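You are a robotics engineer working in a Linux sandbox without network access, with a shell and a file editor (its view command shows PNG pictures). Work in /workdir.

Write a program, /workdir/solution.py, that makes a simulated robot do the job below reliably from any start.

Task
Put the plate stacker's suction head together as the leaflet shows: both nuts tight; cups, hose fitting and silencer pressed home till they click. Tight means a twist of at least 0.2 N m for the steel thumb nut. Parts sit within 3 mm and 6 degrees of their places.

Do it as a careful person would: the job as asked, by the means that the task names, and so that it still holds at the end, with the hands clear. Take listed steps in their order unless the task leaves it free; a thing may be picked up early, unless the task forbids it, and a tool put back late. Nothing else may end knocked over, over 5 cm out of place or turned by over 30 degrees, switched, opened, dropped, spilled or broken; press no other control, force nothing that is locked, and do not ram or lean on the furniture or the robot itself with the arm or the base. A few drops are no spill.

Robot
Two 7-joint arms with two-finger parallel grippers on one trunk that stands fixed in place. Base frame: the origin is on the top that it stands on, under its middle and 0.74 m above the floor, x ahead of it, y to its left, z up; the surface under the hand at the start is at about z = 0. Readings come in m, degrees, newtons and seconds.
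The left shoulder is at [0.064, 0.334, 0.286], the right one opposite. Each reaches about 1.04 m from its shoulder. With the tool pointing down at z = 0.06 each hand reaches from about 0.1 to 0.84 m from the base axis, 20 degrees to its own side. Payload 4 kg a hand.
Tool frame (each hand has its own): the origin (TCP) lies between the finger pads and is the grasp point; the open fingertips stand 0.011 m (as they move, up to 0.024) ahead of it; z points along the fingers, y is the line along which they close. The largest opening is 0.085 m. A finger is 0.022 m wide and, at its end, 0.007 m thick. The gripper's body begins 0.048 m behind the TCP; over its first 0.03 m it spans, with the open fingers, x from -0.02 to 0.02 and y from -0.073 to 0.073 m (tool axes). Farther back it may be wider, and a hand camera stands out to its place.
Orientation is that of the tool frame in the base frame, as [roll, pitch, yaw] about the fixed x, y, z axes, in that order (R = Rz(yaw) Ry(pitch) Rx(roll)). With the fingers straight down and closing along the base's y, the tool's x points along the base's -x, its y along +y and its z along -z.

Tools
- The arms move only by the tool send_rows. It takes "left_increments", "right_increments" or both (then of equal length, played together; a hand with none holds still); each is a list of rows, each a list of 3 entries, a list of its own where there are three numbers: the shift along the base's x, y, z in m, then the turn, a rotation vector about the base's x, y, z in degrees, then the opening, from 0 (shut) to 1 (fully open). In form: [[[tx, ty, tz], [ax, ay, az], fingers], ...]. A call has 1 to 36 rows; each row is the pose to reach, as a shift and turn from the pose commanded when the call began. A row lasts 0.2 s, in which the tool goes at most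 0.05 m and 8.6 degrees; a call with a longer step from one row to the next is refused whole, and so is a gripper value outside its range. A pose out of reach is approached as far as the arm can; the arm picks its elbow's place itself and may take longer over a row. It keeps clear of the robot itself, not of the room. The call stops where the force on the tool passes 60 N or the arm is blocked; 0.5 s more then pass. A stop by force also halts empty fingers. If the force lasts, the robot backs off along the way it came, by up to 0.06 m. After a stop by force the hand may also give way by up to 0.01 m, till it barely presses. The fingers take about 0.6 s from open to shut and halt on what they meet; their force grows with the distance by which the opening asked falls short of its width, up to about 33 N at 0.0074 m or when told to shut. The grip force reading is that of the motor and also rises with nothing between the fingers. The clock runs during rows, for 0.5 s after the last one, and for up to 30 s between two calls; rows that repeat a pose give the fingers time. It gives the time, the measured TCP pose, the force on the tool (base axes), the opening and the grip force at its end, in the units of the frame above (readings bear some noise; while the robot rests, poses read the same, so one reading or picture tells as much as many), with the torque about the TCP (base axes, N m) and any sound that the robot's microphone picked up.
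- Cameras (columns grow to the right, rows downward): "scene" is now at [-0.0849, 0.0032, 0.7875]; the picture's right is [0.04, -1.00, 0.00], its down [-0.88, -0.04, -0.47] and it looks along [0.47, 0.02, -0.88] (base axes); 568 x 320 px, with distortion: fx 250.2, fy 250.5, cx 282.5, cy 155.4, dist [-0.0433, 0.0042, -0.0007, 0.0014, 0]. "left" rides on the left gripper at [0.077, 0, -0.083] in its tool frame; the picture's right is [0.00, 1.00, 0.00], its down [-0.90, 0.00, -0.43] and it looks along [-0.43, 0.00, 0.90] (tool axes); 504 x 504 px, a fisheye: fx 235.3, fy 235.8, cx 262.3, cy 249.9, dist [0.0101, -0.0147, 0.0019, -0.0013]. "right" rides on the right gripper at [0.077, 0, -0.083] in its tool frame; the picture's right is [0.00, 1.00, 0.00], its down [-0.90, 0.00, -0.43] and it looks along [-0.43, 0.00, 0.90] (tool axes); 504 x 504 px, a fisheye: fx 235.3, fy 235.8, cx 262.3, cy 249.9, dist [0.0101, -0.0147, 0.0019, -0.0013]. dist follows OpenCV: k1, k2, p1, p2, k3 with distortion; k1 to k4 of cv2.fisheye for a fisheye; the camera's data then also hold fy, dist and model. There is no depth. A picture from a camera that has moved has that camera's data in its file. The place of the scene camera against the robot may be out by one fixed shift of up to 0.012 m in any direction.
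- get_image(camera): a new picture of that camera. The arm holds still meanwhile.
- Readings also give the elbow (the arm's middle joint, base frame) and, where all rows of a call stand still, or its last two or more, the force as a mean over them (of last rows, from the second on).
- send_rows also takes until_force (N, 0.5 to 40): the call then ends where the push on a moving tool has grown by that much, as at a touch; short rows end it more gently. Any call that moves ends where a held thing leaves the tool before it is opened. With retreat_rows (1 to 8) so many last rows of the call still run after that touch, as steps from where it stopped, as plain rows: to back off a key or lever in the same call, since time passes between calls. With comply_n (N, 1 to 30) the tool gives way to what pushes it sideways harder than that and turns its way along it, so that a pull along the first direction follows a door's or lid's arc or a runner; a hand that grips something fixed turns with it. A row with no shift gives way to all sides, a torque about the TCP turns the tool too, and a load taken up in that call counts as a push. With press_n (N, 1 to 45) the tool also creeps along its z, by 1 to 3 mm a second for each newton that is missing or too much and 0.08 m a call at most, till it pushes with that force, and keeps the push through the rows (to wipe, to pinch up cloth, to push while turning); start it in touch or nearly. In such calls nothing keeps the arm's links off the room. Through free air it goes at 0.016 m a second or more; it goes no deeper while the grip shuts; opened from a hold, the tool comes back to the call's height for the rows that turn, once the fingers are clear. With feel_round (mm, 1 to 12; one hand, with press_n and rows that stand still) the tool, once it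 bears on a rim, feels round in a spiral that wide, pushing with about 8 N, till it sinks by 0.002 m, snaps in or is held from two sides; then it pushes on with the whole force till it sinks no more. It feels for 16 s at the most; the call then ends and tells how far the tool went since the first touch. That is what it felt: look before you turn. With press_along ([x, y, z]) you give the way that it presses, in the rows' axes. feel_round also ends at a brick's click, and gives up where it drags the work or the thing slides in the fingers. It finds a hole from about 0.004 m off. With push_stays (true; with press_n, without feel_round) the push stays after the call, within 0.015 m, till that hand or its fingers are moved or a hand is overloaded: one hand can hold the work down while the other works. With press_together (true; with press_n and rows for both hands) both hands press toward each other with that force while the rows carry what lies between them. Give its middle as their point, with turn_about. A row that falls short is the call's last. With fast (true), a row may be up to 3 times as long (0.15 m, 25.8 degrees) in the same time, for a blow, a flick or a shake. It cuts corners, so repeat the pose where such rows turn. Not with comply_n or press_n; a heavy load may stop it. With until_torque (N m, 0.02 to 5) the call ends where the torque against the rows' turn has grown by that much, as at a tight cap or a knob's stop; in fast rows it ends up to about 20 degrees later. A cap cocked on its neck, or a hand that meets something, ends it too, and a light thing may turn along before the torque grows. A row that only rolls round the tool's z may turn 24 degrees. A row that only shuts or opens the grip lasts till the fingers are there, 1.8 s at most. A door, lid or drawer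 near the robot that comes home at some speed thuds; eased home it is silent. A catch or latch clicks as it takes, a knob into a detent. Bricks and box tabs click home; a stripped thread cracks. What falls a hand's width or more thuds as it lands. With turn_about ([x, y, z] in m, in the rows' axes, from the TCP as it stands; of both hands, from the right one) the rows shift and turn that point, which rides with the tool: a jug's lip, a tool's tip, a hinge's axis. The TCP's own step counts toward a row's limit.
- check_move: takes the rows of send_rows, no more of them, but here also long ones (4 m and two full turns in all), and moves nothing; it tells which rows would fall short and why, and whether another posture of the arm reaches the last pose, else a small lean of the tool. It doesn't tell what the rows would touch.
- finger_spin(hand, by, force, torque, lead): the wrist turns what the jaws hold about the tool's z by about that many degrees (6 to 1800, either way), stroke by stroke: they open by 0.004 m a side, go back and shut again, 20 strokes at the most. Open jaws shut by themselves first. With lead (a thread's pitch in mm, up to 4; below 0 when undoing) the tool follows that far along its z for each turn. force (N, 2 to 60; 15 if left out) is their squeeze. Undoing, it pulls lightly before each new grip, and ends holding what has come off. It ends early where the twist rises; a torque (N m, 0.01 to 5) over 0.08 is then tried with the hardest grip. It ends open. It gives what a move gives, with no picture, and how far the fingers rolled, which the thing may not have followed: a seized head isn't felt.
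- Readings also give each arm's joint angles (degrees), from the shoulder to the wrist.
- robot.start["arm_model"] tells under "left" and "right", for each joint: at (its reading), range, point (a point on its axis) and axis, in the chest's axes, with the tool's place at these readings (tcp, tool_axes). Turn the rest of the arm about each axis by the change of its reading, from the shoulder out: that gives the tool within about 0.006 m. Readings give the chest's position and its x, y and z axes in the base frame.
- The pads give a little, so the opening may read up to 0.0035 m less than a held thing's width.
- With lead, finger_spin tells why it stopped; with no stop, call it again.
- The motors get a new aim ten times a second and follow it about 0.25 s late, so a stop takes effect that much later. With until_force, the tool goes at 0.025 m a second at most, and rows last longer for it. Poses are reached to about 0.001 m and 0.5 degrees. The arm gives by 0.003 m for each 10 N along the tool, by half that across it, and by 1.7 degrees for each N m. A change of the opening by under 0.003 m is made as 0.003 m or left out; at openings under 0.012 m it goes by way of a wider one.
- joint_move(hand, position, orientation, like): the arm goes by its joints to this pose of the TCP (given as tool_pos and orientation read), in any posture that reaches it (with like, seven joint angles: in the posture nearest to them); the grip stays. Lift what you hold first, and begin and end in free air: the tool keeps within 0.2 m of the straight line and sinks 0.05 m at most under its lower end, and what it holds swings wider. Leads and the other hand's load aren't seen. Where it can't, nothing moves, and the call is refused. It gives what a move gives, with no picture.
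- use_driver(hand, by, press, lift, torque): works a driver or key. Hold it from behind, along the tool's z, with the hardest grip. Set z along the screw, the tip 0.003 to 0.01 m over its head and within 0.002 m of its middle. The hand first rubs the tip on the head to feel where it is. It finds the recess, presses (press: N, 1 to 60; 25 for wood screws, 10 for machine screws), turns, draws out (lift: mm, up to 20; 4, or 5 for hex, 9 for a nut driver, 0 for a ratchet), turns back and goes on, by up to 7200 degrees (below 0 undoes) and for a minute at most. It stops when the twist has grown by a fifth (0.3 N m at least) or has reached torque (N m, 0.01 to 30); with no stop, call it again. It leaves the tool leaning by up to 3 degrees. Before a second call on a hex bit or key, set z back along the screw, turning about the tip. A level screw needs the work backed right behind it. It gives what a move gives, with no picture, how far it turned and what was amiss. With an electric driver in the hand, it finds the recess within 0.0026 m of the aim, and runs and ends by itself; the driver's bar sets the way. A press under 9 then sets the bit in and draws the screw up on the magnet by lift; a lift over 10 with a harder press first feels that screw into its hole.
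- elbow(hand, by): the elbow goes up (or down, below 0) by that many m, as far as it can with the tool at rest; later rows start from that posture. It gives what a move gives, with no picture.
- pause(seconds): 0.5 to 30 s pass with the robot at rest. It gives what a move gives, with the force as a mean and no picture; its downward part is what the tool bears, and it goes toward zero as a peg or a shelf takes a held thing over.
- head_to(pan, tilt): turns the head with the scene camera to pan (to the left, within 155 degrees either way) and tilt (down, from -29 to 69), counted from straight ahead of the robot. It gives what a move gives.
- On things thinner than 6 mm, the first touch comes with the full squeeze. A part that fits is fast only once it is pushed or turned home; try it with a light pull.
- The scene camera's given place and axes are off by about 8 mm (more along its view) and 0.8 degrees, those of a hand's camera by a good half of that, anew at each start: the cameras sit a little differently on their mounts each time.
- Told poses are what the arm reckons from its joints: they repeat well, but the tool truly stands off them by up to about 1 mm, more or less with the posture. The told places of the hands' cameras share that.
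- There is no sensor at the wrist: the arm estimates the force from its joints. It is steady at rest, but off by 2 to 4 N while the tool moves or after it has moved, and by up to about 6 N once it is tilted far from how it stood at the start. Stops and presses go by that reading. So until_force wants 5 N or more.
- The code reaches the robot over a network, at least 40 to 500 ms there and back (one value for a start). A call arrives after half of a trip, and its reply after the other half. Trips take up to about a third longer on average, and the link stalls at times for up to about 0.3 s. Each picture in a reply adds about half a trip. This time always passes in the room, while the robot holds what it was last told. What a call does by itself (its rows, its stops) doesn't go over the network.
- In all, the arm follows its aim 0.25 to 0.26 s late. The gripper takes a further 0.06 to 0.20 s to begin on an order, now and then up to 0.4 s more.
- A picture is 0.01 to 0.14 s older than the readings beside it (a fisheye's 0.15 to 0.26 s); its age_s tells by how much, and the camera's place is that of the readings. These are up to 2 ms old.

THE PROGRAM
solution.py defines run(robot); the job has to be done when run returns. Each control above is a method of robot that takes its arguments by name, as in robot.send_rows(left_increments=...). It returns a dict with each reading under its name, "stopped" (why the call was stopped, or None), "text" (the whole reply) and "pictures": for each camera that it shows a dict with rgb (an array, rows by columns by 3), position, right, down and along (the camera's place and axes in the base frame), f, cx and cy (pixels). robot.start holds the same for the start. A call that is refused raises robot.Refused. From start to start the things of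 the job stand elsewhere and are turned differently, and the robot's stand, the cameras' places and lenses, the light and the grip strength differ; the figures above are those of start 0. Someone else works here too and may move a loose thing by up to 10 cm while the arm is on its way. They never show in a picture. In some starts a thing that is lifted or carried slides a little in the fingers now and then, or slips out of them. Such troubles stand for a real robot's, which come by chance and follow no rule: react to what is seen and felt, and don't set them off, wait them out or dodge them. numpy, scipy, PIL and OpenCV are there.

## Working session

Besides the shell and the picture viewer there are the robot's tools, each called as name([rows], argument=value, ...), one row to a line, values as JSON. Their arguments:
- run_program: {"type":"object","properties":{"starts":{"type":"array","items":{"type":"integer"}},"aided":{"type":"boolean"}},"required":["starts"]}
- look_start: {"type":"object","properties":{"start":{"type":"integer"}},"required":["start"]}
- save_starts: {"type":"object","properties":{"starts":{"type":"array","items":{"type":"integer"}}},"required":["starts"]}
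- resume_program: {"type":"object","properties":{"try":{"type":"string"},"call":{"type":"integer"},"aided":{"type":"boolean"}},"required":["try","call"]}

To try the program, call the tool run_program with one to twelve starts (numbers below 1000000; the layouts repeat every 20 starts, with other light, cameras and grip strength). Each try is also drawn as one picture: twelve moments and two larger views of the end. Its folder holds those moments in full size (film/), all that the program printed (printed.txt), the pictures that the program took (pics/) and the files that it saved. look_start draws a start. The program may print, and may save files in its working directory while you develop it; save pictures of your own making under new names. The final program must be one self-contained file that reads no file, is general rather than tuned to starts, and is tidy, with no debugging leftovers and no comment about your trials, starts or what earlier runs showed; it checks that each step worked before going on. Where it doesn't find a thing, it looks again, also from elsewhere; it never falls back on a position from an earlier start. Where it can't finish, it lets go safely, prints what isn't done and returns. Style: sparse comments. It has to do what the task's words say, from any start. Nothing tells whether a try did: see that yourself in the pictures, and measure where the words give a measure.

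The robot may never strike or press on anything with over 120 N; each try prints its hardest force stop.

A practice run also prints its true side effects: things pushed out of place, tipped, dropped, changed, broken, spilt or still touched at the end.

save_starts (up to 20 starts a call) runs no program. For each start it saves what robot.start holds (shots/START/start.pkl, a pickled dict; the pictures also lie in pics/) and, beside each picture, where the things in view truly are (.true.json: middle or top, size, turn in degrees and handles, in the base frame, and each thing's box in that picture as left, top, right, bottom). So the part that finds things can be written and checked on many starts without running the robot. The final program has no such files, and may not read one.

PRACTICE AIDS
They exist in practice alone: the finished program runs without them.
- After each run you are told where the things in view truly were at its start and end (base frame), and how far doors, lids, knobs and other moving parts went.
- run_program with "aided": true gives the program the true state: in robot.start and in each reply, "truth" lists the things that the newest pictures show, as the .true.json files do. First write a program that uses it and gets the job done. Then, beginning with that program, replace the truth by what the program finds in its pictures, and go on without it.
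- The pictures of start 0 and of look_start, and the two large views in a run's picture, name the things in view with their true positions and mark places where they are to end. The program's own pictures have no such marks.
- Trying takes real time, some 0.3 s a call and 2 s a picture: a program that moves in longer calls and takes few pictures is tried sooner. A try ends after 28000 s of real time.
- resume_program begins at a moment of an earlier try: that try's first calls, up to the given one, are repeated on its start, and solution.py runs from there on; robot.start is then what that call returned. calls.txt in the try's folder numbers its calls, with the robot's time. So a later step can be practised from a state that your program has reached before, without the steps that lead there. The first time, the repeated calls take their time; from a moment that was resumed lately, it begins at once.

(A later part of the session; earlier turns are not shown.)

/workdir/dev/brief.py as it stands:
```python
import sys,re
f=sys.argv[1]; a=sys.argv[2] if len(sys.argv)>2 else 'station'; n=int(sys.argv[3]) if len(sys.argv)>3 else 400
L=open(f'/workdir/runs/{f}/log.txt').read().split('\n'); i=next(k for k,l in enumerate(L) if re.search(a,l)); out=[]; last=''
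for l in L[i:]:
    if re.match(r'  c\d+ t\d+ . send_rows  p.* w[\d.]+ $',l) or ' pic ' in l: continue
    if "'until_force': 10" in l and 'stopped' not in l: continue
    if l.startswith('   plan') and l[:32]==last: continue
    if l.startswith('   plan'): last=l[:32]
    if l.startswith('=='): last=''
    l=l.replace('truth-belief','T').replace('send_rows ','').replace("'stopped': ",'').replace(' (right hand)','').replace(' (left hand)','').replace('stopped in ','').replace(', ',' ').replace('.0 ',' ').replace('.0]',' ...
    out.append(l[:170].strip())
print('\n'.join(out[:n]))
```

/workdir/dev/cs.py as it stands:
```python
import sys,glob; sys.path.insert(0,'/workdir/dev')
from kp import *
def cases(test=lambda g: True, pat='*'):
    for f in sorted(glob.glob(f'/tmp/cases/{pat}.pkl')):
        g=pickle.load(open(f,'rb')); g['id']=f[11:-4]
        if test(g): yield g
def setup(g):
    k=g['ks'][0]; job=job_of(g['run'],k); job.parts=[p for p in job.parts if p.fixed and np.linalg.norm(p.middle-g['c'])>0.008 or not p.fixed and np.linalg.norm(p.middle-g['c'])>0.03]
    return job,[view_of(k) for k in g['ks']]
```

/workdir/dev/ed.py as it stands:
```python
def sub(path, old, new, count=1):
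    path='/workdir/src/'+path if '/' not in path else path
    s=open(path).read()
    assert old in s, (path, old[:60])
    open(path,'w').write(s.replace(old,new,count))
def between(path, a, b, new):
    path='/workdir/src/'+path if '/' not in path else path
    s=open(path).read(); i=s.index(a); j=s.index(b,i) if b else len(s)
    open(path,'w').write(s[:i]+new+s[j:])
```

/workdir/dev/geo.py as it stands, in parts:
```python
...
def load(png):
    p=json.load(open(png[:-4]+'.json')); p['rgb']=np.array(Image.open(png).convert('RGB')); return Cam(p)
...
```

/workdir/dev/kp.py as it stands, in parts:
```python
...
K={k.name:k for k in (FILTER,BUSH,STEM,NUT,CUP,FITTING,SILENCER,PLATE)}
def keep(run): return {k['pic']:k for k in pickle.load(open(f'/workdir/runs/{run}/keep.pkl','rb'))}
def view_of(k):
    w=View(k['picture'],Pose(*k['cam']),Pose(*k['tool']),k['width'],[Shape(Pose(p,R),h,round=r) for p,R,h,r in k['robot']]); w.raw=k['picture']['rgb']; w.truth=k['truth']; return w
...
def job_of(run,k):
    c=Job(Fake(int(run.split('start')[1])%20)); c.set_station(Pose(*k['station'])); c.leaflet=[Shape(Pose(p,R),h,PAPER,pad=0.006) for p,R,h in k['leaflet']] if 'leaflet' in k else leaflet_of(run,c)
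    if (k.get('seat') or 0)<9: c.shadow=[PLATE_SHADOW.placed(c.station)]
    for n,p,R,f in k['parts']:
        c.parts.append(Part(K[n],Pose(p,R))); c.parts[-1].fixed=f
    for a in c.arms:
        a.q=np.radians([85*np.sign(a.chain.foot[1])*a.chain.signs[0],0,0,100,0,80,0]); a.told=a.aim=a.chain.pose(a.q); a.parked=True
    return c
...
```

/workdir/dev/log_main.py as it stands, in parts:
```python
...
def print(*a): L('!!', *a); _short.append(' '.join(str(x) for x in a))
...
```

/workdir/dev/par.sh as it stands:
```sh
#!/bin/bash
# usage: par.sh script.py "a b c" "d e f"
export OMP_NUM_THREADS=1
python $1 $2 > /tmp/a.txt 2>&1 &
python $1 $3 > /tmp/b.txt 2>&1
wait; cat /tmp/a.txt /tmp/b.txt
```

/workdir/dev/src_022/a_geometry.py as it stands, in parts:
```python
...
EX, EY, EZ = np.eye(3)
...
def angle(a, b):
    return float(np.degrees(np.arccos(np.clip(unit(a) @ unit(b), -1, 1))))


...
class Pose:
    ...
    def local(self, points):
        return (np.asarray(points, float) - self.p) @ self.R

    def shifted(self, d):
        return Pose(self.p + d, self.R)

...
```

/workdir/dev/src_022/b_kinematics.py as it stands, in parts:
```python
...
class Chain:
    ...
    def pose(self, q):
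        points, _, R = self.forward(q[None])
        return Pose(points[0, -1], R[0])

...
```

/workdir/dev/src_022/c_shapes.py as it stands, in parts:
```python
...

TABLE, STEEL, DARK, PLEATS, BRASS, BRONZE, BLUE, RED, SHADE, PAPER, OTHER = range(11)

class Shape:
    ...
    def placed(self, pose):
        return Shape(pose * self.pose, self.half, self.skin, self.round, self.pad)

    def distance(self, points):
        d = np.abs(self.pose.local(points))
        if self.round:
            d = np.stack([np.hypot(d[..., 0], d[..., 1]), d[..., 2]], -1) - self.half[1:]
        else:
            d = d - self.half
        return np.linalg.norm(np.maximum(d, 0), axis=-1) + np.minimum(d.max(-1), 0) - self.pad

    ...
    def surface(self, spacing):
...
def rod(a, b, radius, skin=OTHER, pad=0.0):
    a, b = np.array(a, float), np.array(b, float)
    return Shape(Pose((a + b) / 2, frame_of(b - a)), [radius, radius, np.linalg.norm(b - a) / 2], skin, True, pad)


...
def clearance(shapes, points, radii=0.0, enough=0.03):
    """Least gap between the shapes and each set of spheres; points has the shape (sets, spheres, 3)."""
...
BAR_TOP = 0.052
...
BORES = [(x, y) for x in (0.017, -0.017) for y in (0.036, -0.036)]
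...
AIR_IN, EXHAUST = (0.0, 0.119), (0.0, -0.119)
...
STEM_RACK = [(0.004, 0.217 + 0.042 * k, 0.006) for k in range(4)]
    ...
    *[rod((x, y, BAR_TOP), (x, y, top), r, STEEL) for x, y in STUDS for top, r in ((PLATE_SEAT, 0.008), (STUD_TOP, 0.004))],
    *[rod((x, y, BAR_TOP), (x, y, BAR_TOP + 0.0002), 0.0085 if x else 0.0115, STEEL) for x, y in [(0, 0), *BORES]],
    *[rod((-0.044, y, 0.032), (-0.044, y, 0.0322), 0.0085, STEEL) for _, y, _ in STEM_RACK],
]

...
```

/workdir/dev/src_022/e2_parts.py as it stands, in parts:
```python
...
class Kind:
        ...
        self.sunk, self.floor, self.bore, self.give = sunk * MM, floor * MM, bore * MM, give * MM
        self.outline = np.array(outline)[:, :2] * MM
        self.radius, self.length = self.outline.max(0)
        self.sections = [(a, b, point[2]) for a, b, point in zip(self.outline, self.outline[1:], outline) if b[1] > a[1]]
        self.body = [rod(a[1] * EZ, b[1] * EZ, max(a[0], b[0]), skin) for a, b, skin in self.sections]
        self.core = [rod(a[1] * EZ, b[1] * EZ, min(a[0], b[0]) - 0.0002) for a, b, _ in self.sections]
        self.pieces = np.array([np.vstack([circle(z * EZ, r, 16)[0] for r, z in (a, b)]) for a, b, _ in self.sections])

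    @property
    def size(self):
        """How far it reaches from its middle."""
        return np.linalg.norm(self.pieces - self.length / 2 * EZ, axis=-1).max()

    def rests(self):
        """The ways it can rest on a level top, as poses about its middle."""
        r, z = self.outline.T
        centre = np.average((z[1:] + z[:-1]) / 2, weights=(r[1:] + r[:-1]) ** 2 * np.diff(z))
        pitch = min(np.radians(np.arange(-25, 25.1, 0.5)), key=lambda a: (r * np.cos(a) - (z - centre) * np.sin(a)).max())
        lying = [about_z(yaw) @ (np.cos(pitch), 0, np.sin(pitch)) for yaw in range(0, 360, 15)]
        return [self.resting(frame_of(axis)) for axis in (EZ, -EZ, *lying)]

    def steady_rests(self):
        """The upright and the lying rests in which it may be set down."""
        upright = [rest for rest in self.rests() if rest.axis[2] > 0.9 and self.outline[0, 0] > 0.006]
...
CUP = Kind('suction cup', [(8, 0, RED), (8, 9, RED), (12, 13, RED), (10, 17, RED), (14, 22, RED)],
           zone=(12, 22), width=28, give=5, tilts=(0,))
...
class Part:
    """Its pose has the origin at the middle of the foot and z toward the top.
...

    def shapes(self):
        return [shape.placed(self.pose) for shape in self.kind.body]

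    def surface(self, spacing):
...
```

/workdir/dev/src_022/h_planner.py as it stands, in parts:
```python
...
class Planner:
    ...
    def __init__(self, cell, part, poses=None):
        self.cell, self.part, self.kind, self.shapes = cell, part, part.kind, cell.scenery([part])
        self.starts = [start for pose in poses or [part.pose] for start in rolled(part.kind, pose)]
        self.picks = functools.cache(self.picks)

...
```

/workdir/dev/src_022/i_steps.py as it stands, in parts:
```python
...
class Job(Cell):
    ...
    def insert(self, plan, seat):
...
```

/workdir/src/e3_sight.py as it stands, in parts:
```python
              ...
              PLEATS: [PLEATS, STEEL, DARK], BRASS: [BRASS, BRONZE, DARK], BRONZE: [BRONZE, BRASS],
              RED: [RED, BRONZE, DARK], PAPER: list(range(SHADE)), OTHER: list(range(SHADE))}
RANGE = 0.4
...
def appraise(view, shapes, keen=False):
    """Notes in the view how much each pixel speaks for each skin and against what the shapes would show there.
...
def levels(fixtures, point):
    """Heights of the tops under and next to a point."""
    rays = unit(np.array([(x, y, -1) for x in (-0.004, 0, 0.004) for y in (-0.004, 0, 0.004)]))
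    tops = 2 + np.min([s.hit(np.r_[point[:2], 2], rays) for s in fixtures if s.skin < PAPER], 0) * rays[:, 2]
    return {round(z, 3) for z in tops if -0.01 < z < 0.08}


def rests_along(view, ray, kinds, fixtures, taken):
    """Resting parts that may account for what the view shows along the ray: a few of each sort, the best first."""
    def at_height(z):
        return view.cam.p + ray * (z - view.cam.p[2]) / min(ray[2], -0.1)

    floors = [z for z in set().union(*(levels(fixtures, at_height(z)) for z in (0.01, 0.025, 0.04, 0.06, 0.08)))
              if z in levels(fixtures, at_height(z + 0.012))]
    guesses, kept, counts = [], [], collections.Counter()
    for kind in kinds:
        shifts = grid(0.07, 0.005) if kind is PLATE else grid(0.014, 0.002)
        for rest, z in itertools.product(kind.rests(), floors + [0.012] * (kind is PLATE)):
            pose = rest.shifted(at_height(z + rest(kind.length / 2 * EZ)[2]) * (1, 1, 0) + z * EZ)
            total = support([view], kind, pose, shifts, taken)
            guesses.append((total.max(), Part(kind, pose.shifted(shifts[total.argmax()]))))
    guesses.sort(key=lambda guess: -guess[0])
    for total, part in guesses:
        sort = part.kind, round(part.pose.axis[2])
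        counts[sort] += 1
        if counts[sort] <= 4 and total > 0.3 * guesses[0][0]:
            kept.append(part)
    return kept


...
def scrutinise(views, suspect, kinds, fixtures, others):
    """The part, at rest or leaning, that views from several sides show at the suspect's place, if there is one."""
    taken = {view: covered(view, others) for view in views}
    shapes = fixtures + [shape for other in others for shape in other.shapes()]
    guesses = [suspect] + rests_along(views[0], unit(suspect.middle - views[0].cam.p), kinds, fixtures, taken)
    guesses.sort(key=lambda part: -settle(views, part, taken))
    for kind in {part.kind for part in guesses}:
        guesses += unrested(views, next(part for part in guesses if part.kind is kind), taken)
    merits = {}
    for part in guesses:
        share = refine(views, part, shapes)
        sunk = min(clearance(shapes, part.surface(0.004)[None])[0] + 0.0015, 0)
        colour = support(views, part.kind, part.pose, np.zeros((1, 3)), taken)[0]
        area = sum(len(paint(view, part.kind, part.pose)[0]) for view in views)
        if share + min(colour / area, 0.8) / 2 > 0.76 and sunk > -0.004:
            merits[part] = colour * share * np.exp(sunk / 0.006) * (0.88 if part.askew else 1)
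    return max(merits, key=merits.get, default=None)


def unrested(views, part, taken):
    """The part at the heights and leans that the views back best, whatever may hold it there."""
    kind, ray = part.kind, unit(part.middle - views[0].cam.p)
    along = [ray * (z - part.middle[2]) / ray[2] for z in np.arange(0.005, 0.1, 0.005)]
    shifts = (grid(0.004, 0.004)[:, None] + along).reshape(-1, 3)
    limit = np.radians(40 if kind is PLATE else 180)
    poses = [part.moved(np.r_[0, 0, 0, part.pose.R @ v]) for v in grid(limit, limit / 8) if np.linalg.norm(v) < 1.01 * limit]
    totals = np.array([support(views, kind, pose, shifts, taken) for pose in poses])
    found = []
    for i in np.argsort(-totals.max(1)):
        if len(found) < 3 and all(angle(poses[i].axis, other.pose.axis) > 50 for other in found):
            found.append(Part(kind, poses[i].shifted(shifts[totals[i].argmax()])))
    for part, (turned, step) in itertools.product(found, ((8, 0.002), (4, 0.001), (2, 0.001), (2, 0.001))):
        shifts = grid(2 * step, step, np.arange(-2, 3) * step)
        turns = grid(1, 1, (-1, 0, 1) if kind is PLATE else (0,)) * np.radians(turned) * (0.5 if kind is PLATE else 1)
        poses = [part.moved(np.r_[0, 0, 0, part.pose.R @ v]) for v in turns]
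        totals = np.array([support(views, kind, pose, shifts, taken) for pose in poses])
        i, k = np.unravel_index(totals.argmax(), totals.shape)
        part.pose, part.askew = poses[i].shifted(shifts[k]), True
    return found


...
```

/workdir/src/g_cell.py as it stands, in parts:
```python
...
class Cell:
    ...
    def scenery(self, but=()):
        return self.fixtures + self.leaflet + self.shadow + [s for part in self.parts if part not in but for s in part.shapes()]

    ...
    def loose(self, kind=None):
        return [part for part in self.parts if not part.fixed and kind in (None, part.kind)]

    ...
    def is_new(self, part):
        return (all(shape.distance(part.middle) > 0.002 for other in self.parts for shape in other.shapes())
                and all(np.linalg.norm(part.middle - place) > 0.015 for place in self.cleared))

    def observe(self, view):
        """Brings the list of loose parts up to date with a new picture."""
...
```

```bash
cd /workdir && cat > /tmp/e.py <<'E'
import sys; sys.path.insert(0,'/workdir/dev')
from ed import *
sub('c_shapes.py',"SHADE, PAPER, OTHER = range(11)","SHADE, HOLE, PAPER, OTHER = range(12)")
sub('c_shapes.py',"""    *[rod((x, y, BAR_TOP), (x, y, BAR_TOP + 0.0002), 0.0085 if x else 0.0115, STEEL) for x, y in [(0, 0), *BORES]],
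    *[rod((-0.044, y, 0.032), (-0.044, y, 0.0322), 0.0085, STEEL) for _, y, _ in STEM_RACK],
""","""    *[rod((x, y, 0.028), (x, y, BAR_TOP + 0.0002), radius, HOLE)
      for places, radius in (([(0, 0)], 0.0115), (BORES, 0.0085), ([AIR_IN, EXHAUST], 0.0053)) for x, y in places],
    *[rod((-0.044, y, 0.006), (-0.044, y, 0.0322), 0.0085, HOLE) for _, y, _ in STEM_RACK],
""")
sub('e3_sight.py',"""              RED: [RED, BRONZE, DARK], PAPER""","""              RED: [RED, BRONZE, DARK], HOLE: [STEEL, DARK, BLUE, PLEATS, TABLE], PAPER""")
sub('e3_sight.py',"""        sunk = min(clearance(shapes, part.surface(0.004)[None])[0] + 0.0015, 0)
""","""        points = part.surface(0.004)
        outside = np.all([s.distance(points) > 0.001 for s in fixtures if s.skin == HOLE], 0)
        sunk = min(clearance(shapes, points[None, outside])[0] + 0.0015, 0)
""")
sub('e3_sight.py',"np.arange(0.005, 0.1, 0.005)]","np.arange(0.005, 0.135, 0.005)]")
E
python /tmp/e.py; sed -n '/^PASSES_FOR/,/^RANGE/p' src/e3_sight.py; ./build.sh; cat build.sh; grep -n "examined suction" runs/022_start112/log.txt | head -20; python - <<'E'
import sys; sys.path.insert(0,'/workdir/dev')
from cs import *
for g in cases(pat='022*'):
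    if g['run']=='022_start112' and g['name']=='suction cup' or g['run']=='022_start103' and 'filter' in g['name']: print(g['id'],g['pics'],g['phantom'],g['tilt'],np.round(g['local']*1e3))
E
```

```text
PASSES_FOR = {TABLE: [TABLE], STEEL: [STEEL, DARK, BLUE, PLEATS, TABLE], BLUE: [BLUE, DARK], DARK: [DARK, STEEL],
              PLEATS: [PLEATS, STEEL, DARK], BRASS: [BRASS, BRONZE, DARK], BRONZE: [BRONZE, BRASS],
              RED: [RED, BRONZE, DARK], HOLE: [STEEL, DARK, BLUE, PLEATS, TABLE], PAPER: list(range(SHADE)), OTHER: list(range(SHADE))}
RANGE = 0.4
#!/bin/bash
cd /workdir && cat src/*.py "$@" > solution.py && python -c "import solution"
535:   examined suction cup [-41.7, -259.1, 31.5] -> ('suction cup', [-41.7, -259.1, 31.5], 'tilt', 0, '') truth-belief [-0.0, 0.0, -0.5] tilt 0
577:   examined suction cup [3.0, -251.0, 31.3] -> ('suction cup', [3.2, -250.7, 31.6], 'tilt', 78, 'askew') truth-belief [0.1, -0.4, -0.6] tilt 77
596:   examined suction cup [-150.4, 49.0, 10.9] -> ('suction cup', [-150.4, 49.0, 10.9], 'tilt', 0, '') truth-belief [0.6, -0.1, 0.1] tilt 0
640:   examined suction cup [-126.1, -28.7, 11.3] -> ('suction cup', [-126.2, -28.6, 11.3], 'tilt', 73, '') truth-belief [0.5, -0.5, -0.3] tilt 73
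659:   examined suction cup [124.2, 76.7, 11.3] -> ('suction cup', [124.1, 76.9, 11.3], 'tilt', 73, '') truth-belief [0.1, -0.0, -0.3] tilt 73
678:   examined suction cup [-149.8, 49.3, 11.4] -> ('suction cup', [-149.8, 49.3, 11.4], 'tilt', 0, '') truth-belief [0.0, -0.4, -0.4] tilt 0
729:   examined suction cup [60.6, 110.4, 10.5] -> None truth-belief [-43.4, -74.5, 91.5] tilt 0
735:   examined suction cup [16.1, 96.3, 83.5] -> None truth-belief [1.2, -60.4, 18.5] tilt 0
759:   examined suction cup [44.8, 100.5, 49.2] -> None truth-belief [-27.6, -64.6, 52.8] tilt 0
765:   examined suction cup [106.6, 37.2, 10.9] -> None truth-belief [-89.4, -1.3, 91.1] tilt 0
771:   examined suction cup [8.3, 15.3, 83.3] -> None truth-belief [8.9, 20.6, 18.7] tilt 0
022_030 [16, 17, 18] False 68 [ 1. -6. 61.]
022_031 [20, 21, 22] False 68 [ 1. -6. 61.]
022_032 [33, 34, 35] True -1 [ -44. -251.   31.]
022_125 [102, 103, 104] False 0 [ -43. -259.   31.]
022_126 [110, 111, 112] False 77 [   2. -251.   31.]
022_127 [114, 115, 116] False 0 [-149.   50.   11.]
022_128 [122, 123, 124] False 73 [-126.  -28.   11.]
022_129 [126, 127, 128] False 73 [125.  76.  11.]
022_130 [130, 131, 132] False 0 [-149.   50.   11.]
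022_131 [137, 138, 139] True -1 [ 61. 110.  10.]
022_132 [141, 142, 143] True -1 [17. 96. 84.]
022_133 [152, 153, 154] True -1 [ 45. 100.  49.]
022_134 [156, 157, 158] True -1 [107.  37.  11.]
022_135 [160, 161, 162] True -1 [ 8. 15. 83.]
```

```bash
cd /workdir && cat dev/t_ph4.py dev/t_drop.py; sed -n 712,775p runs/022_start112/log.txt | cut -c1-170
```

```text
"""Suspects that scan would examine in saved views, and what scrutinise says to them."""
import sys; sys.path.insert(0,'/workdir/dev')
from cs import *
import solution as S
shares=[]; _r=S.refine
def rf(views,part,*a,**k):
    r=_r(views,part,*a,**k); shares.append(r); return r
S.refine=rf
for run in sys.argv[2:]:
    ks=keep(run); t0=time.time(); nv=ns=0; done=[]
    for n in sorted(ks)[::int(sys.argv[1])]:
        k=ks[n]
        if n<10 or k['held'] or not k['truth']: continue
        job=job_of(run,k)
        for p in job.parts: p.sure=p.fixed or p.kind is STEM and p.pose.axis[2]>0.99 and abs(p.pose.p[2]-0.006)<0.002
        before=list(job.parts); w=view_of(k); job.observe(w); nv+=1
        T=[(t['name'].replace('steel ',''),np.array(t['centre'])) for t in k['truth']]
        def true(p): return any(np.linalg.norm(c-p.middle)<0.03 and K.get(nm) in GREY+[PLATE] for nm,c in T)
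        for p in job.parts:
            if p not in before and p.kind in GREY+[PLATE] and not true(p): print(run,n,'PLAIN phantom',p.kind.name,np.round(job.station.local(p.middle)*1e3))
        for p in before:
            if p.kind in GREY and p not in job.parts and any(np.linalg.norm(c-p.middle)<0.004 for nm,c in T) and not any(np.linalg.norm(q.middle-p.middle)<0.006 for q in job.parts): print(run,n,'LOST',p.kind.name,p.sure,round(angle(p.pose.axis,EZ)),verdict(w,p),round(np.linalg.norm(p.middle-w.cam.p),2))
        fx,others=job.scenery(job.loose()),job.loose(); kind=GREY[n%3]
        for ray,area,sh in list(blobs(appraise(w,fx,True),others)):
            if kind not in likely_kinds(area,sh): continue
            for s in rests_along(w,ray,[kind],fx,{w:covered(w,others)})[:1]:
                if not(job.is_new(s) and (verdict(w,s) or 0)>0.5): continue
                ns+=1; c=s.middle; v0=verdict(w,s); sp=sharpness(w,s); tr=true(s)
                cand=[m for m in ks if m>=10 and abs(m-n)<14 and not ks[m]['held'] and np.linalg.norm(ks[m]['cam'][0]-c)<0.3 and view_of(ks[m]).in_sight(c[None],[])[0]]
                ch=[]
                for _ in range(3):
                    rest=[m for m in cand if m not in ch]
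                    if rest: ch.append(min(rest,key=lambda m: np.linalg.norm(c-ks[m]['cam'][0])+0.15*sum(max(0,1-angle(c-ks[m]['cam'][0],c-ks[j]['cam'][0])/25) for j in ch)))
                r=None; shares.clear()
                V=[appraise(view_of(ks[m]),fx,True) for m in ch]
                if len(ch)>=2: r=scrutinise(V,s,[kind],fx,others)
                if not r: continue
                print('    share %.2f sharp %.2f col %.2f'%(_r(V,r,job.scenery()),np.mean([sharpness(v,r) for v in V]),support(V,kind,r.pose,np.zeros((1,3)),{v:covered(v,others) for v in V})[0]/sum(len(paint(v,kind,r.pose)[0]) for v in V)),r.askew,np.round(job.station.local(r.middle)*1e3),end=' ')
                print(run,n,'suspect',kind.name,'TRUE' if tr else '',np.round(job.station.local(c)*1e3),'far %.2f verdict %.1f sharp %.2f views %d'%(np.linalg.norm(c-w.cam.p),v0,sp,len(ch)),'max share %.2f'%max(shares,default=0),'ACCEPTED' if r else '')
    print(run,nv,'views',ns,'suspects',round(time.time()-t0),'s',flush=True); del ks
import sys; sys.path.insert(0,'/workdir/dev')
from kp import *
XY=[(290,-140),(290,-240),(290,60),(190,-240),(240,110),(240,210),(290,-40),(240,-90),(290,-190),(240,10)]
def world(rng,si=None):
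    c=Job(Fake(0)); c.set_station(Pose((*np.array(XY[rng.integers(len(XY))])*MM,0))); c.leaflet=leaflet_shapes(c.station*Pose((0.22,0,0)))
    for a in c.arms:
        a.q=np.radians([85*np.sign(a.chain.foot[1])*a.chain.signs[0],0,0,100,0,80,0]); a.told=a.aim=a.chain.pose(a.q); a.parked=True
    si=si if si is not None else rng.choice([i for i,s in enumerate(SEATS) if s.kind is not PLATE])
    for s in SEATS[:si]:
        c.parts.append(Part(s.kind,c.station*s.home,True)); c.parts[-1].fixed=True
    for i,s in enumerate(SEATS):
        if i>si and s.kind is STEM: c.parts.append(Part(STEM,c.station*Pose(STEM_RACK[i-5]),True))
        if i>si and s.kind is PLATE: c.parts.append(Part(PLATE,c.station*PLATE_REST,True))
        if i>si and s.kind is CUP: c.parts.append(Part(CUP,c.station*Pose((-0.042,-0.217-0.042*(i-12),0.02)),True))
    kind=SEATS[si].kind; shapes=[s for s in c.scenery() if s.skin!=TABLE]+[a.column() for a in c.arms]
    while True:
        rests=kind.rests(); u=rng.random()
        ups=[r for r in rests if abs(r.axis[2])>.9]; lying=[r for r in rests if abs(r.axis[2])<.9]
        group=lying if u<(.2 if kind is NUT else .65) or kind in (STEM,SILENCER) else ups
        rest=group[rng.integers(len(group))]
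        if kind is FITTING and rest.axis[2]>.9: continue
        p=c.station((rng.uniform(-.16,.18),rng.uniform(-.42,.44),0))
        z=max(levels(c.scenery(),p),default=0) if rng.random()<.5 else 0
        pose=rest.shifted(p+z*EZ); d=unit(rng.normal(size=3)*(1,1,0))
        for k in range(25):
            pts=np.vstack([s.surface(0.003) for s in Part(kind,pose).shapes()])
            if clearance(shapes,pts[None]+0.0006*EZ)[0]>0: break
            pose=pose.shifted(d*0.001)
        else: continue
        part=Part(kind,pose,True)
        if z>0 and clearance(shapes,(part.middle*(1,1,0)+z*EZ)[None,None])[0]>0.0005: continue
        c.parts.append(part); return c,part,SEATS[si]
def move(c,arm,q):
    o=c.other(arm)
    if not o.parked:
        g=np.radians([85*np.sign(o.chain.foot[1])*o.chain.signs[0],0,0,100,0,80,0]); c.waypoints(o,g); o.q=g; o.told=o.aim=o.chain.pose(g); o.parked=True
    c.waypoints(arm,q); arm.q=q; arm.told=arm.aim=arm.chain.pose(q); arm.parked=False
def play(c,part,seat):
    out=[]
    for k in range(5):
        p=Planner(c,part).best(seat)
        if not p: return out+['NONE']
        out.append(f"{'DRAG' if p.aim=='drag' else ''}{p.arm.side[0]}{angle(p.grasp.tool.axis,-EZ):.0f}"+(f"s{p.grasp.short*1e3:.0f}" if p.grasp.short else '')+f"c{p.cost:.0f}")
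        try:
            if p.aim=='drag':
                p.arm.width=0; move(c,p.arm,p.pick.q); part.pose=p.place.part; out[-1]+=f'>{np.linalg.norm(p.place.tool.p-p.pick.tool.p)*1e3:.0f}'; continue
            p.arm.width=p.pick.opening; move(c,p.arm,p.pick.q); c.parts.remove(part); p.arm.held=Part(part.kind,p.grasp.tool.inv()); p.arm.width=p.grasp.width
            move(c,p.arm,p.place.q); p.arm.held=None; c.parts.append(part)
        except Trouble: return out+['NOWAY']
        if p.aim=='seat': return out
        part.pose=p.place.part
        if -0.5<part.pose.axis[2]<-0.2: part.pose=max(part.kind.rests(),key=lambda r:r.axis@part.pose.axis).shifted(part.middle*(1,1,0))
    return out+['LOOP']
if __name__=='__main__':
    for n in range(int(sys.argv[1]),int(sys.argv[2])):
        c,part,seat=world(np.random.default_rng(n)); t=time.time()
        head=f"{n} {(c.station.p[:2]*1e3).round().astype(int).tolist()} {part.kind.name[-5:]} {((part.middle-c.station.p)*1e3).round().astype(int).tolist()} ax{part.pose.axis.round(1).tolist()}"
        r=play(c,part,seat); print(head,' '.join(r),f'{time.time()-t:.0f}s',flush=True)
  c763 t1929 r send_rows  p[-21.0, 34.6, 140.4] F[0.0, 0.0, -0.0] w27.6 
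  c764 t1930 r send_rows  p[-18.0, 35.4, 140.2] F[1.0, -0.0, 0.0] w27.6 
  c765 t1933 r send_rows {'until_force': 8} p[-17.3, 36.2, 129.2] F[0.0, 0.0, 2.0] w27.6 {'stopped': 'stopped in row 10 (right hand): F'}
   left 1.7
  c766 t1934 r send_rows {'press_n': 12} p[-17.0, 36.4, 128.9] F[-0.0, -1.0, 14.0] w27.6 
  c767 t1936 r send_rows {'press_n': 18} p[-17.0, 36.3, 128.0] F[-0.0, -2.0, 18.0] w27.6 {'heard': 'snap'}
  c768 t1938 r send_rows  p[-17.2, 36.1, 128.0] F[1.0, 1.0, 1.0] w34.3 
  c769 t1939 r send_rows  p[-17.7, 35.7, 170.3] F[0.0, -1.0, -1.0] w34.3 
  c770 pic 135 right
   shows True 0.53 [-0.4, -0.1, -0.1] truth-belief [0.4, -0.0, 0.0] tilt 0
== suction cup [-17.0, -36.0, 91.0] cpu 235
  c772 t1942 r send_rows  p[-91.1, -35.3, 176.5] F[1.0, -1.0, 1.0] w85.3 
  c773 pic 136 right
   scanned [-16.8, -36.1, 0.0] [(' cup', [69.0, 116.0, 11.0])]
  c775 pic 137 right
  c777 pic 138 right
  c779 pic 139 right
   examined suction cup [60.6, 110.4, 10.5] -> None truth-belief [-43.4, -74.5, 91.5] tilt 0
  c781 pic 140 right
   scanned [0.6, -100.0, 0.0] [(' cup', [10.0, 96.0, 84.0])]
  c783 pic 141 right
  c785 pic 142 right
  c787 pic 143 right
   examined suction cup [16.1, 96.3, 83.5] -> None truth-belief [1.2, -60.4, 18.5] tilt 0
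  c789 pic 144 right
   scanned [-0.6, 100.0, 0.0] []
  c791 pic 145 right
   scanned [-139.4, -100.8, 0.0] []
  c793 pic 146 right
   scanned [150.6, -99.2, 0.0] []
  c795 pic 147 right
   scanned [-140.6, 99.2, 0.0] []
  c797 pic 148 right
   scanned [149.4, 100.8, 0.0] [(' cup', [-21.0, 6.0, 84.0])]
   plan right seat tilt 0 short 0.0 low 13.0 open 42 cost 0.3
  c798 t2004 r send_rows  p[112.5, 164.5, 176.3] F[-1.0, 0.0, -1.0] w42.1 
  c800 pic 149 right
!! suction cup: it is not where it was seen
  c801 t2008 r send_rows  p[-21.5, 5.9, 200.1] F[0.0, -1.0, 0.0] w42.1 
  c803 t2011 r send_rows  p[-52.5, 25.7, 217.2] F[-0.0, 0.0, -1.0] w85.3 
  c804 pic 150 right
   shows False 0.15 [0.5, -0.7, 0.2] truth-belief [34.1, 1.0, 0.0] tilt 0
  c806 pic 151 right
   scanned [-21.1, 5.9, 0.0] [(' cup', [52.0, 109.0, 49.0])]
  c808 pic 152 right
  c810 pic 153 right
  c812 pic 154 right
   examined suction cup [44.8, 100.5, 49.2] -> None truth-belief [-27.6, -64.6, 52.8] tilt 0
  c814 pic 155 right
   scanned [-21.1, 5.9, 0.0] [(' cup', [112.0, 46.0, 11.0])]
  c817 pic 156 right
  c819 pic 157 right
  c821 pic 158 right
   examined suction cup [106.6, 37.2, 10.9] -> None truth-belief [-89.4, -1.3, 91.1] tilt 0
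  c824 pic 159 right
   scanned [-0.6, 100.0, 0.0] [(' cup', [-1.0, 6.0, 84.0])]
  c826 pic 160 right
  c828 pic 161 right
  c830 pic 162 right
   examined suction cup [8.3, 15.3, 83.3] -> None truth-belief [8.9, 20.6, 18.7] tilt 0
  c832 pic 163 right
   scanned [0.6, -100.0, 0.0] []
  c834 pic 164 right
   scanned [-140.6, 99.2, 0.0] []
```

```bash
cd /workdir && cat > /tmp/e.py <<'E'
import sys; sys.path.insert(0,'/workdir/dev')
from ed import *
sub('e3_sight.py',"if -0.01 < z < 0.08}","if -0.01 < z < 0.12}")
sub('e3_sight.py',"for z in (0.01, 0.025, 0.04, 0.06, 0.08)))","for z in np.arange(0.01, 0.13, 0.019)))")
E
python /tmp/e.py; ./build.sh; cat > dev/t_cup.py <<'E'
import sys; sys.path.insert(0,'/workdir/dev')
from cs import *
run='022_start112'; ks=keep(run)
for n in (136,140,144,145,146,147,148,151,155,159,163):
    k=ks[n]; job=job_of(run,k); job.parts=[p for p in job.parts if p.fixed or p.kind is not CUP]
    t=time.time(); job.observe(view_of(k))
    print(n,[(np.round(job.station.local(p.middle)*1e3).tolist(),round(angle(p.pose.axis,EZ))) for p in job.loose(CUP)],round(time.time()-t,1))
print([(np.round(job.station.local(t['centre'])*1e3).tolist(),t['tilt']) for n in (136,140,149,150) for t in ks[n]['truth'] if 'cup' in t['name'] and t['centre'][2]>0.11])
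E
python dev/t_cup.py; python dev/t_ex4.py 022_030 022_031 022_055 022_007 022_044
```

```text
136 [([17.0, 37.0, 124.0], 0)] 1.0
140 [] 0.9
144 [] 0.7
145 [] 0.3
146 [] 0.5
147 [] 0.3
148 [] 1.0
151 [([17.0, 36.0, 124.0], 0)] 0.9
155 [([18.0, 37.0, 124.0], 0)] 0.8
159 [([16.0, 35.0, 124.0], 0)] 0.5
163 [] 0.5
[([17.0, 37.0, 125.0], 0), ([17.0, 37.0, 125.0], 0), ([17.0, 37.0, 125.0], 0), ([17.0, 37.0, 125.0], 0)]
022_030 dust filter 68 [16, 17, 18] []
    thumb nut  90 [ 0.9 -8.6  3.5] share 0.41 col 2353 mean 1.07 gap -0.0
    thumb nut  180 [  1.4 -11.4  -1.2] share 0.35 col 2738 mean 1.16 gap 0.1
    dust filter askew 67 [ 0.4  0.1 -1.2] share 0.59 col 2059 mean 0.59 gap -9.7
022_031 dust filter 68 [20, 21, 22] []
    thumb nut  90 [  2.3 -13.8   3.6] share 0.37 col 3086 mean 1.65 gap 0.0
    thumb nut  90 [  2.6 -12.7   3.8] share 0.37 col 3061 mean 1.65 gap 0.2
    dust filter  90 [0.3 0.5 1.8] share 0.32 col 939 mean 0.26 gap -0.4
022_055 guide bush 69 [21, 22, 23] []
    guide bush  83 [0.1 0.7 2.6] share 0.56 col 5998 mean 2.17 gap -0.6
    guide bush  83 [0.1 0.7 2.6] share 0.53 col 6032 mean 2.20 gap -0.6
    guide bush askew 69 [-0.3  0.3  0.7] share 0.80 col 6207 mean 2.28 gap -5.4
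022_007 keeper plate 0 [82, 83, 84] []
    keeper plate  0 [ 0.4  0.9 -0.6] share 0.93 col 65363 mean 1.62 gap -0.7
    keeper plate  0 [ 0.4  0.8 -0.6] share 0.92 col 64967 mean 1.61 gap -0.7
    keeper plate  0 [ 0.4  0.8 -0.6] share 0.92 col 64967 mean 1.61 gap -0.7
022_044 keeper plate 0 [73, 74, 75] []
    keeper plate  0 [-0.3  0.3  0.1] share 0.97 col 65134 mean 1.67 gap -0.2
    keeper plate  0 [-0.3  0.3  0.1] share 0.97 col 64930 mean 1.66 gap -0.2
    keeper plate  0 [-0.3  0.3  0.1] share 0.97 col 64930 mean 1.66 gap -0.2
```

```bash
cd /workdir && grep -h -B6 -A3 "examined keeper" runs/022_*/log.txt | grep -v " pic \|send_rows" | cut -c1-210
```

```text
   scanned [100.3, 259.1, 0.0] [('late', [100.0, 260.0, 3.0]), ('late', [102.0, 260.0, 15.0])]
   examined keeper plate [102.3, 256.8, 3.0] -> ('keeper plate', [98.9, 257.0, 8.9], 'tilt', 3, 'askew') truth-belief [0.4, 1.5, 6.1] tilt 0
   plan left stage tilt 0 short 0.0 low 1.0 open 70 cost 1.3 onward 0.7 to [275.0, 425.0, 0.0] [0. 0. 1.]
--
   examined keeper plate [249.7, 424.9, 2.8] -> ('keeper plate', [249.7, 424.9, 2.8], 'tilt', 0, '') truth-belief [-0.4, -0.3, 0.2] tilt 0
   plan left drag tilt 0 short 0.0 low 0.0 open 0 cost 0.2 onward 20.0 to [269.7, 424.9, -0.2] [0. 0. 1.]
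--
   scanned [1.3, -100.0, 0.0] []
   scanned [-141.2, 98.2, 0.0] [('late', [98.0, 25.0, 15.0])]
   examined keeper plate [89.4, 18.4, 14.8] -> None truth-belief [-77.7, -22.9, 84.2] tilt 6
   scanned [-138.7, -101.7, 0.0] []
--
   scanned [99.8, 259.6, 0.0] [('late', [100.0, 264.0, 15.0]), ('late', [104.0, 239.0, 3.0])]
   examined keeper plate [102.3, 247.7, 3.2] -> None truth-belief [-2.3, 11.9, 11.8] tilt 0
   examined keeper plate [100.3, 260.2, 15.2] -> ('keeper plate', [100.3, 260.2, 15.2], 'tilt', 0, '') truth-belief [-0.3, -0.6, -0.2] tilt 0
   plan left seat tilt 0 short 0.0 low 1.0 open 70 cost 0.2
--
   scanned [100.6, 259.6, 0.0] [('late', [101.0, 256.0, 15.0]), ('late', [99.0, 268.0, 3.0])]
   examined keeper plate [100.5, 260.1, 15.3] -> ('keeper plate', [100.5, 260.1, 15.3], 'tilt', 0, '') truth-belief [-0.7, -0.3, -0.3] tilt 0
   plan left seat tilt 0 short 0.0 low 1.0 open 70 cost 1.2
--
   scanned [99.4, 260.2, 0.0] [('late', [98.0, 256.0, 15.0]), ('late', [101.0, 267.0, 3.0])]
   examined keeper plate [98.4, 260.0, 15.1] -> ('keeper plate', [98.4, 260.0, 15.1], 'tilt', 1, '') truth-belief [0.1, -0.7, -0.1] tilt 0
   plan left seat tilt 0 short 0.0 low 1.0 open 70 cost 0.3
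```

```bash
cd /workdir && f=$(grep -l "examined keeper plate \[249.7" runs/022_*/log.txt); echo $f; python dev/brief.py $(basename $(dirname $f)) '== keeper' 50
```

```text
runs/022_start100/log.txt
== keeper plate [0 0 67] cpu 96
plan right seat tilt 0 short 0 low 1 open 70 cost 0.2
measured keeper plate [100.4 259.6 14.5] tilt 0 share 0.92  T [-1.1 -0.1 0.5] tilt 0
## DROP keeper plate -0.2 [100.3 259.1 82.7]
!! keeper plate: it slipped out of the fingers
scanned [100.3 259.1 0] [(late [100 260 3]) (late [102 260 15])]
examined keeper plate [102.3 256.8 3] -> (keeper plate [98.9 257 8.9] tilt 3 askew) T [0.4 1.5 6.1] tilt 0
plan left stage tilt 0 short 0 low 1 open 70 cost 1.3 onward 0.7 to [275 425 0] [0. 0. 1.]
measured keeper plate [99.1 258.9 13.2] tilt 1 share 0.57 askew T [0.2 -0.3 1.8] tilt 0
c418 t910 l {until_force: 6} p[250.8 425.2 20.3] F[-1 2 2] w55.9
examined keeper plate [249.7 424.9 2.8] -> (keeper plate [249.7 424.9 2.8] tilt 0 ) T [-0.4 -0.3 0.2] tilt 0
plan left drag tilt 0 short 0 low 0 open 0 cost 0.2 onward 20 to [269.7 424.9 -0.2] [0. 0. 1.]
measured keeper plate [249.9 425.2 3.1] tilt 0 share 0.9  T [-0.6 -0.6 -0.1] tilt 0
plan left seat tilt 0 short 0 low 1 open 70 cost 0.2
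in hand T [-0.1 0.2 -0.7] tilt 0
c442 t962 l {until_force: 8} p[-0.4 -0 88] F[-1 4 6] w55.9
left 0.3
shows True 0.89 [-0.4 0 -0.7] T [-0.7 -0.4 0] tilt 0
== thumb nut [0 78 80] cpu 115
plan right seat tilt 0 short 0 low 4.5 open 39 cost 0.7
measured thumb nut [111.9 -199.1 7.8] tilt 0 share 0.88  T [-0.6 -1.3 0.2] tilt 0
## DROP thumb nut 0.52 [76.8 -10.9 191.9]
c460 t999 r  p[77 -11.1 191.7] F[-1 -1 0] w36.1 {heard: thud}
!! thumb nut: it slipped out of the fingers
scanned [77 -11.1 0] [( nut [-172 -307 8]) ( nut [76 -11 8])]
examined thumb nut [77 -11.5 7.7] -> (thumb nut [77 -11.5 7.7] tilt 0 ) T [-0.7 -0.9 0.3] tilt 0
measured thumb nut [77.2 -11.5 8] tilt 0 share 0.87  T [-0.9 -0.9 0] tilt 0
in hand T [-0.7 -0.3 -0.5] tilt 0
c487 t1051 r {until_force: 8} p[0.2 78 109.1] F[-1 0 3] w23.9 {row 8: F}
left 0.4
c488 t1100 r finger_sp {by: 720 lead: 1.25 torque: 0.45} p[0.4 77.7 107.1] F[1 -0 2] w36.1 {fingers rolled: 720.0 strokes: 5}
c491 t1153 r finger_sp {by: 720 lead: 1.25 torque: 0.45} p[0.2 78 104.6] F[0 -1 1] w36.1 {fingers rolled: 720.0 strokes: 5}
c494 t1214 r finger_sp {by: 720 lead: 1.25 torque: 0.45} p[1.1 78 103] F[-1 0 1] w36.1 {fingers rolled: 720.0 strokes: 5}
c497 t1238 r finger_sp {by: 720 lead: 1.25 torque: 0.45} p[0.3 78.2 101.8] F[0 1 1] w36.3 {the twist at the wrist rose to the torque asked for fingers rolled: 11.0 stro
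c500 t1283 r finger_sp {by: 720 lead: 1.25 torque: 0.45} p[0.4 77.8 102.1] F[-1 1 0] w36.3 {the twist at the wrist rose to the torque asked for fingers rolled: 162.0 st
shows True 0.86 [0.5 -0.3 0.2] T [-0.7 -0.4 -0.5] tilt 0
== thumb nut [0 -78 80] cpu 123
plan right stage tilt 30 short 0 low 1.7 open 39 cost 0.9 onward 0.2 to [125 100 0] [0. 0. 1.]
measured thumb nut [-173.9 -305.4 7.6] tilt 0 share 0.86  T [-0.8 -3 0.4] tilt 0
## DROP thumb nut 0.55 [36.1 -171.5 118.5]
c518 t1321 r  p[36.1 -171.9 118.4] F[-1 -0 1] w38 {heard: thud}
!! thumb nut: it slipped out of the fingers
scanned [36.1 -171.9 0] [( nut [29 -174 8])]
examined thumb nut [29.5 -175.3 7.7] -> (thumb nut [28.9 -176.5 9.6] tilt 15 askew) T [-0.6 -1.9 -0.6] tilt 17
plan right stage tilt 0 short 0 low 5.5 open 39 cost 0.9 onward 0.2 to [125 100 0] [0. 0. 1.]
measured thumb nut [29 -176.7 10] tilt 16 share 0.8 askew T [-0.6 -1.7 -1] tilt 17
c542 t1370 r {until_force: 6} p[124.6 99.9 29.8] F[0 1 3] w26 {row 11: F}
examined thumb nut [124.4 99.9 7.7] -> (thumb nut [124.4 99.9 7.7] tilt 0 ) T [-1.1 -0.3 0.3] tilt 0
plan right seat tilt 0 short 0 low 4.5 open 39 cost 0.1
measured thumb nut [124.5 99.9 7.8] tilt 0 share 0.9  T [-1.2 -0.3 0.2] tilt 0
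```

```bash
cd /workdir && cat > /tmp/e.py <<'E'
import sys; sys.path.insert(0,'/workdir/dev')
from ed import *
sub('g_cell.py',"""        return (all(shape.distance(part.middle) > 0.002 for other in self.parts for shape in other.shapes())
                and all""","""        return (all(shape.distance(part.middle) > (0.3 * part.kind.size if other.kind is part.kind else 0.002)
                    for other in self.parts for shape in other.shapes())
                and all""")
sub('e2_parts.py',"""    def shapes(self):
        return [shape.placed(self.pose) for shape in self.kind.body]
""","""    @property
    def grounded(self):
        \"\"\"Its pose, raised where a measurement has put it into the table.\"\"\"
        return self.pose.shifted(-min(self.pose(self.kind.pieces)[..., 2].min(), 0) * EZ)

    def shapes(self):
        return [shape.placed(self.pose) for shape in self.kind.body]
""")
sub('h_planner.py',"poses or [part.pose] for start","poses or [part.grounded] for start")
E
python /tmp/e.py; ./build.sh; time dev/par.sh dev/t_ex3.py "0 2 021*" "1 2 021*" 2>&1 | tail -5; ls /tmp/cases | head -3
```

```text
021_092 021_start4 thumb nut 90 [ 101. -271.   12.] 2 -> ('thumb nut', 0, array([ 4.2, -0.3, -0.1]), False) 2
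46 50
021_083 021_start2 keeper plate 175 [89. 80.  8.] 3 -> ('keeper plate', 1, array([ 2.5, -1.9,  6.5]), False) 4
021_107 021_start7 thumb nut 90 [125. 124.  12.] 3 -> ('thumb nut', 111, array([ 0.7, -1.7,  1.4]), True) 6
51 53
020_000.pkl
020_001.pkl
020_002.pkl
real	4m55.960s
user	9m12.374s
sys	0m1.860s
```

```bash
cd /workdir && cat /tmp/a.txt; (time dev/par.sh dev/t_ex3.py "0 2 022_0[0-9]*" "1 2 022_0[0-9]*") 2>&1 | grep -v " -1 .*None" | tail -40
```

```text
021_026 021_start10 plunger stem 45 [ 17. 159.  25.] 3 -> ('thumb nut', 69, array([ -1.2,   5.4, -11.3]), True) 5
021_048 021_start13 plunger stem 90 [14. 71. 60.] 3 -> None 2
021_086 021_start4 guide bush 60 [ 14. 157.  13.] 3 -> ('guide bush', 82, array([ 0.7, -2.1, -3.3]), False) 5
021_092 021_start4 thumb nut 90 [ 101. -271.   12.] 2 -> ('thumb nut', 0, array([ 4.2, -0.3, -0.1]), False) 2
46 50
022_012 022_start100 hose fitting -1 [ 116. -116.    8.] 3 -> ('hose fitting', 90, array([-0. ,  0.1, -0. ]), False) 4
022_014 022_start100 silencer -1 [174.  16.   8.] 3 -> ('silencer', 90, array([ 0.,  0., -0.]), False) 4
022_024 022_start101 hose fitting -1 [-111.  143.    8.] 3 -> ('hose fitting', 90, array([-0.1,  0.1,  0. ]), False) 4
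022_026 022_start101 silencer -1 [101.  -3.   9.] 3 -> ('silencer', 90, array([-0.1, -0. ,  0. ]), False) 4
022_028 022_start101 silencer -1 [127. -25.   8.] 3 -> ('silencer', 90, array([-0. ,  0. ,  0.1]), False) 3
022_030 022_start103 dust filter 68 [ 1. -6. 61.] 3 -> ('thumb nut', 90, array([ 0.9, -8.6,  3.5]), False) 12
022_050 022_start104 hose fitting -1 [-107.   60.    8.] 3 -> ('hose fitting', 90, array([ 0. ,  0.1, -0. ]), False) 3
022_052 022_start104 silencer -1 [ 156. -172.    8.] 3 -> ('silencer', 90, array([-0. , -0.1, -0. ]), False) 3
022_064 022_start105 hose fitting -1 [-150.  -50.    8.] 3 -> ('hose fitting', 90, array([0.1, 0. , 0. ]), False) 4
022_072 022_start107 plunger stem 97 [-36. 269.  40.] 3 -> ('plunger stem', 96, array([ 4.6,  1.5, -0.8]), False) 6
022_096 022_start109 hose fitting -1 [-150.  175.    8.] 3 -> ('hose fitting', 90, array([-0.,  0.,  0.]), False) 3
022_098 022_start109 silencer -1 [ 218. -173.    9.] 3 -> ('silencer', 90, array([-0., -0., -0.]), False) 3
31 50
022_013 022_start100 hose fitting -1 [107. -83.   8.] 3 -> ('hose fitting', 90, array([-0. , -0.2, -0.1]), False) 4
022_015 022_start100 silencer -1 [171.  23.   8.] 3 -> ('silencer', 90, array([-0., -0.,  0.]), False) 4
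022_023 022_start101 hose fitting -1 [-84.   8.   8.] 3 -> ('hose fitting', 90, array([-0.2,  0.2,  0.1]), False) 4
022_025 022_start101 hose fitting -1 [ 99. 400.   8.] 3 -> ('hose fitting', 90, array([-0., -0., -0.]), False) 4
022_027 022_start101 silencer -1 [102.  87.   9.] 3 -> ('silencer', 90, array([-0.1, -0. , -0. ]), False) 4
022_029 022_start101 silencer -1 [-152.   25.    9.] 3 -> ('silencer', 90, array([ 0.3, -0.2,  0. ]), False) 3
022_031 022_start103 dust filter 68 [ 1. -6. 61.] 3 -> ('thumb nut', 90, array([  2.3, -13.8,   3.6]), False) 12
022_043 022_start104 plunger stem -1 [ 28. 129.  40.] 3 -> ('plunger stem', 0, array([-0.7, -3.3, 44.6]), False) 6
022_049 022_start104 hose fitting -1 [97. 38.  8.] 3 -> ('hose fitting', 90, array([-0.,  0.,  0.]), False) 4
022_051 022_start104 hose fitting -1 [-150.  -49.    8.] 3 -> ('hose fitting', 90, array([0.1, 0. , 0. ]), False) 3
022_053 022_start104 silencer -1 [ 125. -200.    8.] 3 -> ('silencer', 90, array([-0.2, -0.1, -0.2]), False) 3
022_063 022_start105 hose fitting -1 [-119. -107.    8.] 3 -> ('hose fitting', 90, array([ 0., -0., -0.]), False) 4
022_065 022_start105 silencer -1 [-104.   43.    9.] 3 -> ('silencer', 90, array([ 0.1, -0. ,  0. ]), False) 4
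022_071 022_start107 plunger stem 97 [-37. 268.  40.] 3 -> ('plunger stem', 96, array([ 3.4, -1.2, -0.5]), False) 8
022_095 022_start109 hose fitting -1 [-97. -44.   8.] 3 -> ('hose fitting', 90, array([-0.2,  0.1,  0.2]), False) 3
022_097 022_start109 silencer -1 [  54. -476.    9.] 3 -> ('silencer', 90, array([-0.,  0., -0.]), False) 4
022_099 022_start109 silencer -1 [ 208. -171.    9.] 3 -> ('silencer', 90, array([-0., -0.,  0.]), False) 4
30 50

real	5m24.397s
user	10m25.078s
sys	0m1.723s
```

```bash
cd /workdir && python dev/t_ex4.py 022_043 022_071; python - <<'E'
import sys; sys.path.insert(0,'/workdir/dev')
from cs import *
for id in ('022_030','022_031'):
    g=pickle.load(open(f'/tmp/cases/{id}.pkl','rb')); kind=K[g['name']]; job,views=setup(g)
    fx=job.scenery(job.loose()); others=job.loose()
    for v in views: appraise(v,fx,True)
    s=Part(kind,Pose(g['c']+(0.002,-0.002,0)-kind.length/2*EZ)); p=scrutinise(views,s,[kind],fx,others)
    print(p and (round(angle(p.pose.axis,EZ)),np.round((p.middle-g['c'])*1e3,1),p.askew), [o.kind.name for o in others])
g=pickle.load(open(f'/tmp/cases/022_043.pkl','rb')); print(g['said'],g['pics'])
E
```

```text
022_043 plunger stem -1 [57, 58, 59] []
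    plunger stem askew 0 [-0.8 -3.3 44.9] share 0.66 col 1532 mean 0.58 gap 0.7
    plunger stem  0 [-0.7 -3.3 44.6] share 0.68 col 1410 mean 0.54 gap 0.4
    plunger stem  0 [-3.4 -5.8  0.3] share 0.33 col -175 mean -0.10 gap -14.5
022_071 plunger stem 97 [53, 54, 55] [('plunger stem', [4.0, 301.0, 39.0])]
    plunger stem  96 [ 3.4 -1.2 -0.5] share 0.51 col 3702 mean 1.36 gap -0.1
    plunger stem  96 [ 3.5 -1.2 -0.5] share 0.46 col 3592 mean 1.30 gap -0.1
    plunger stem  96 [ 3.1 -1.  -0.2] share 0.39 col 3213 mean 1.18 gap 0.2
None ['plunger stem', 'plunger stem', 'plunger stem', 'plunger stem', 'thumb nut', 'silencer', 'suction cup', 'suction cup', 'guide bush', 'guide bush', 'guide bush', 'thumb nut', 'suction cup', 'hose fitting', 'guide bush']
None ['plunger stem', 'plunger stem', 'plunger stem', 'plunger stem', 'thumb nut', 'silencer', 'suction cup', 'suction cup', 'guide bush', 'guide bush', 'guide bush', 'thumb nut', 'suction cup', 'hose fitting', 'guide bush']
('plunger stem', [26.5, 126.0, 84.8], 'tilt', 0, '') truth-belief [-0.5, -0.4, 0.2] tilt 0 [57, 58, 59]
```

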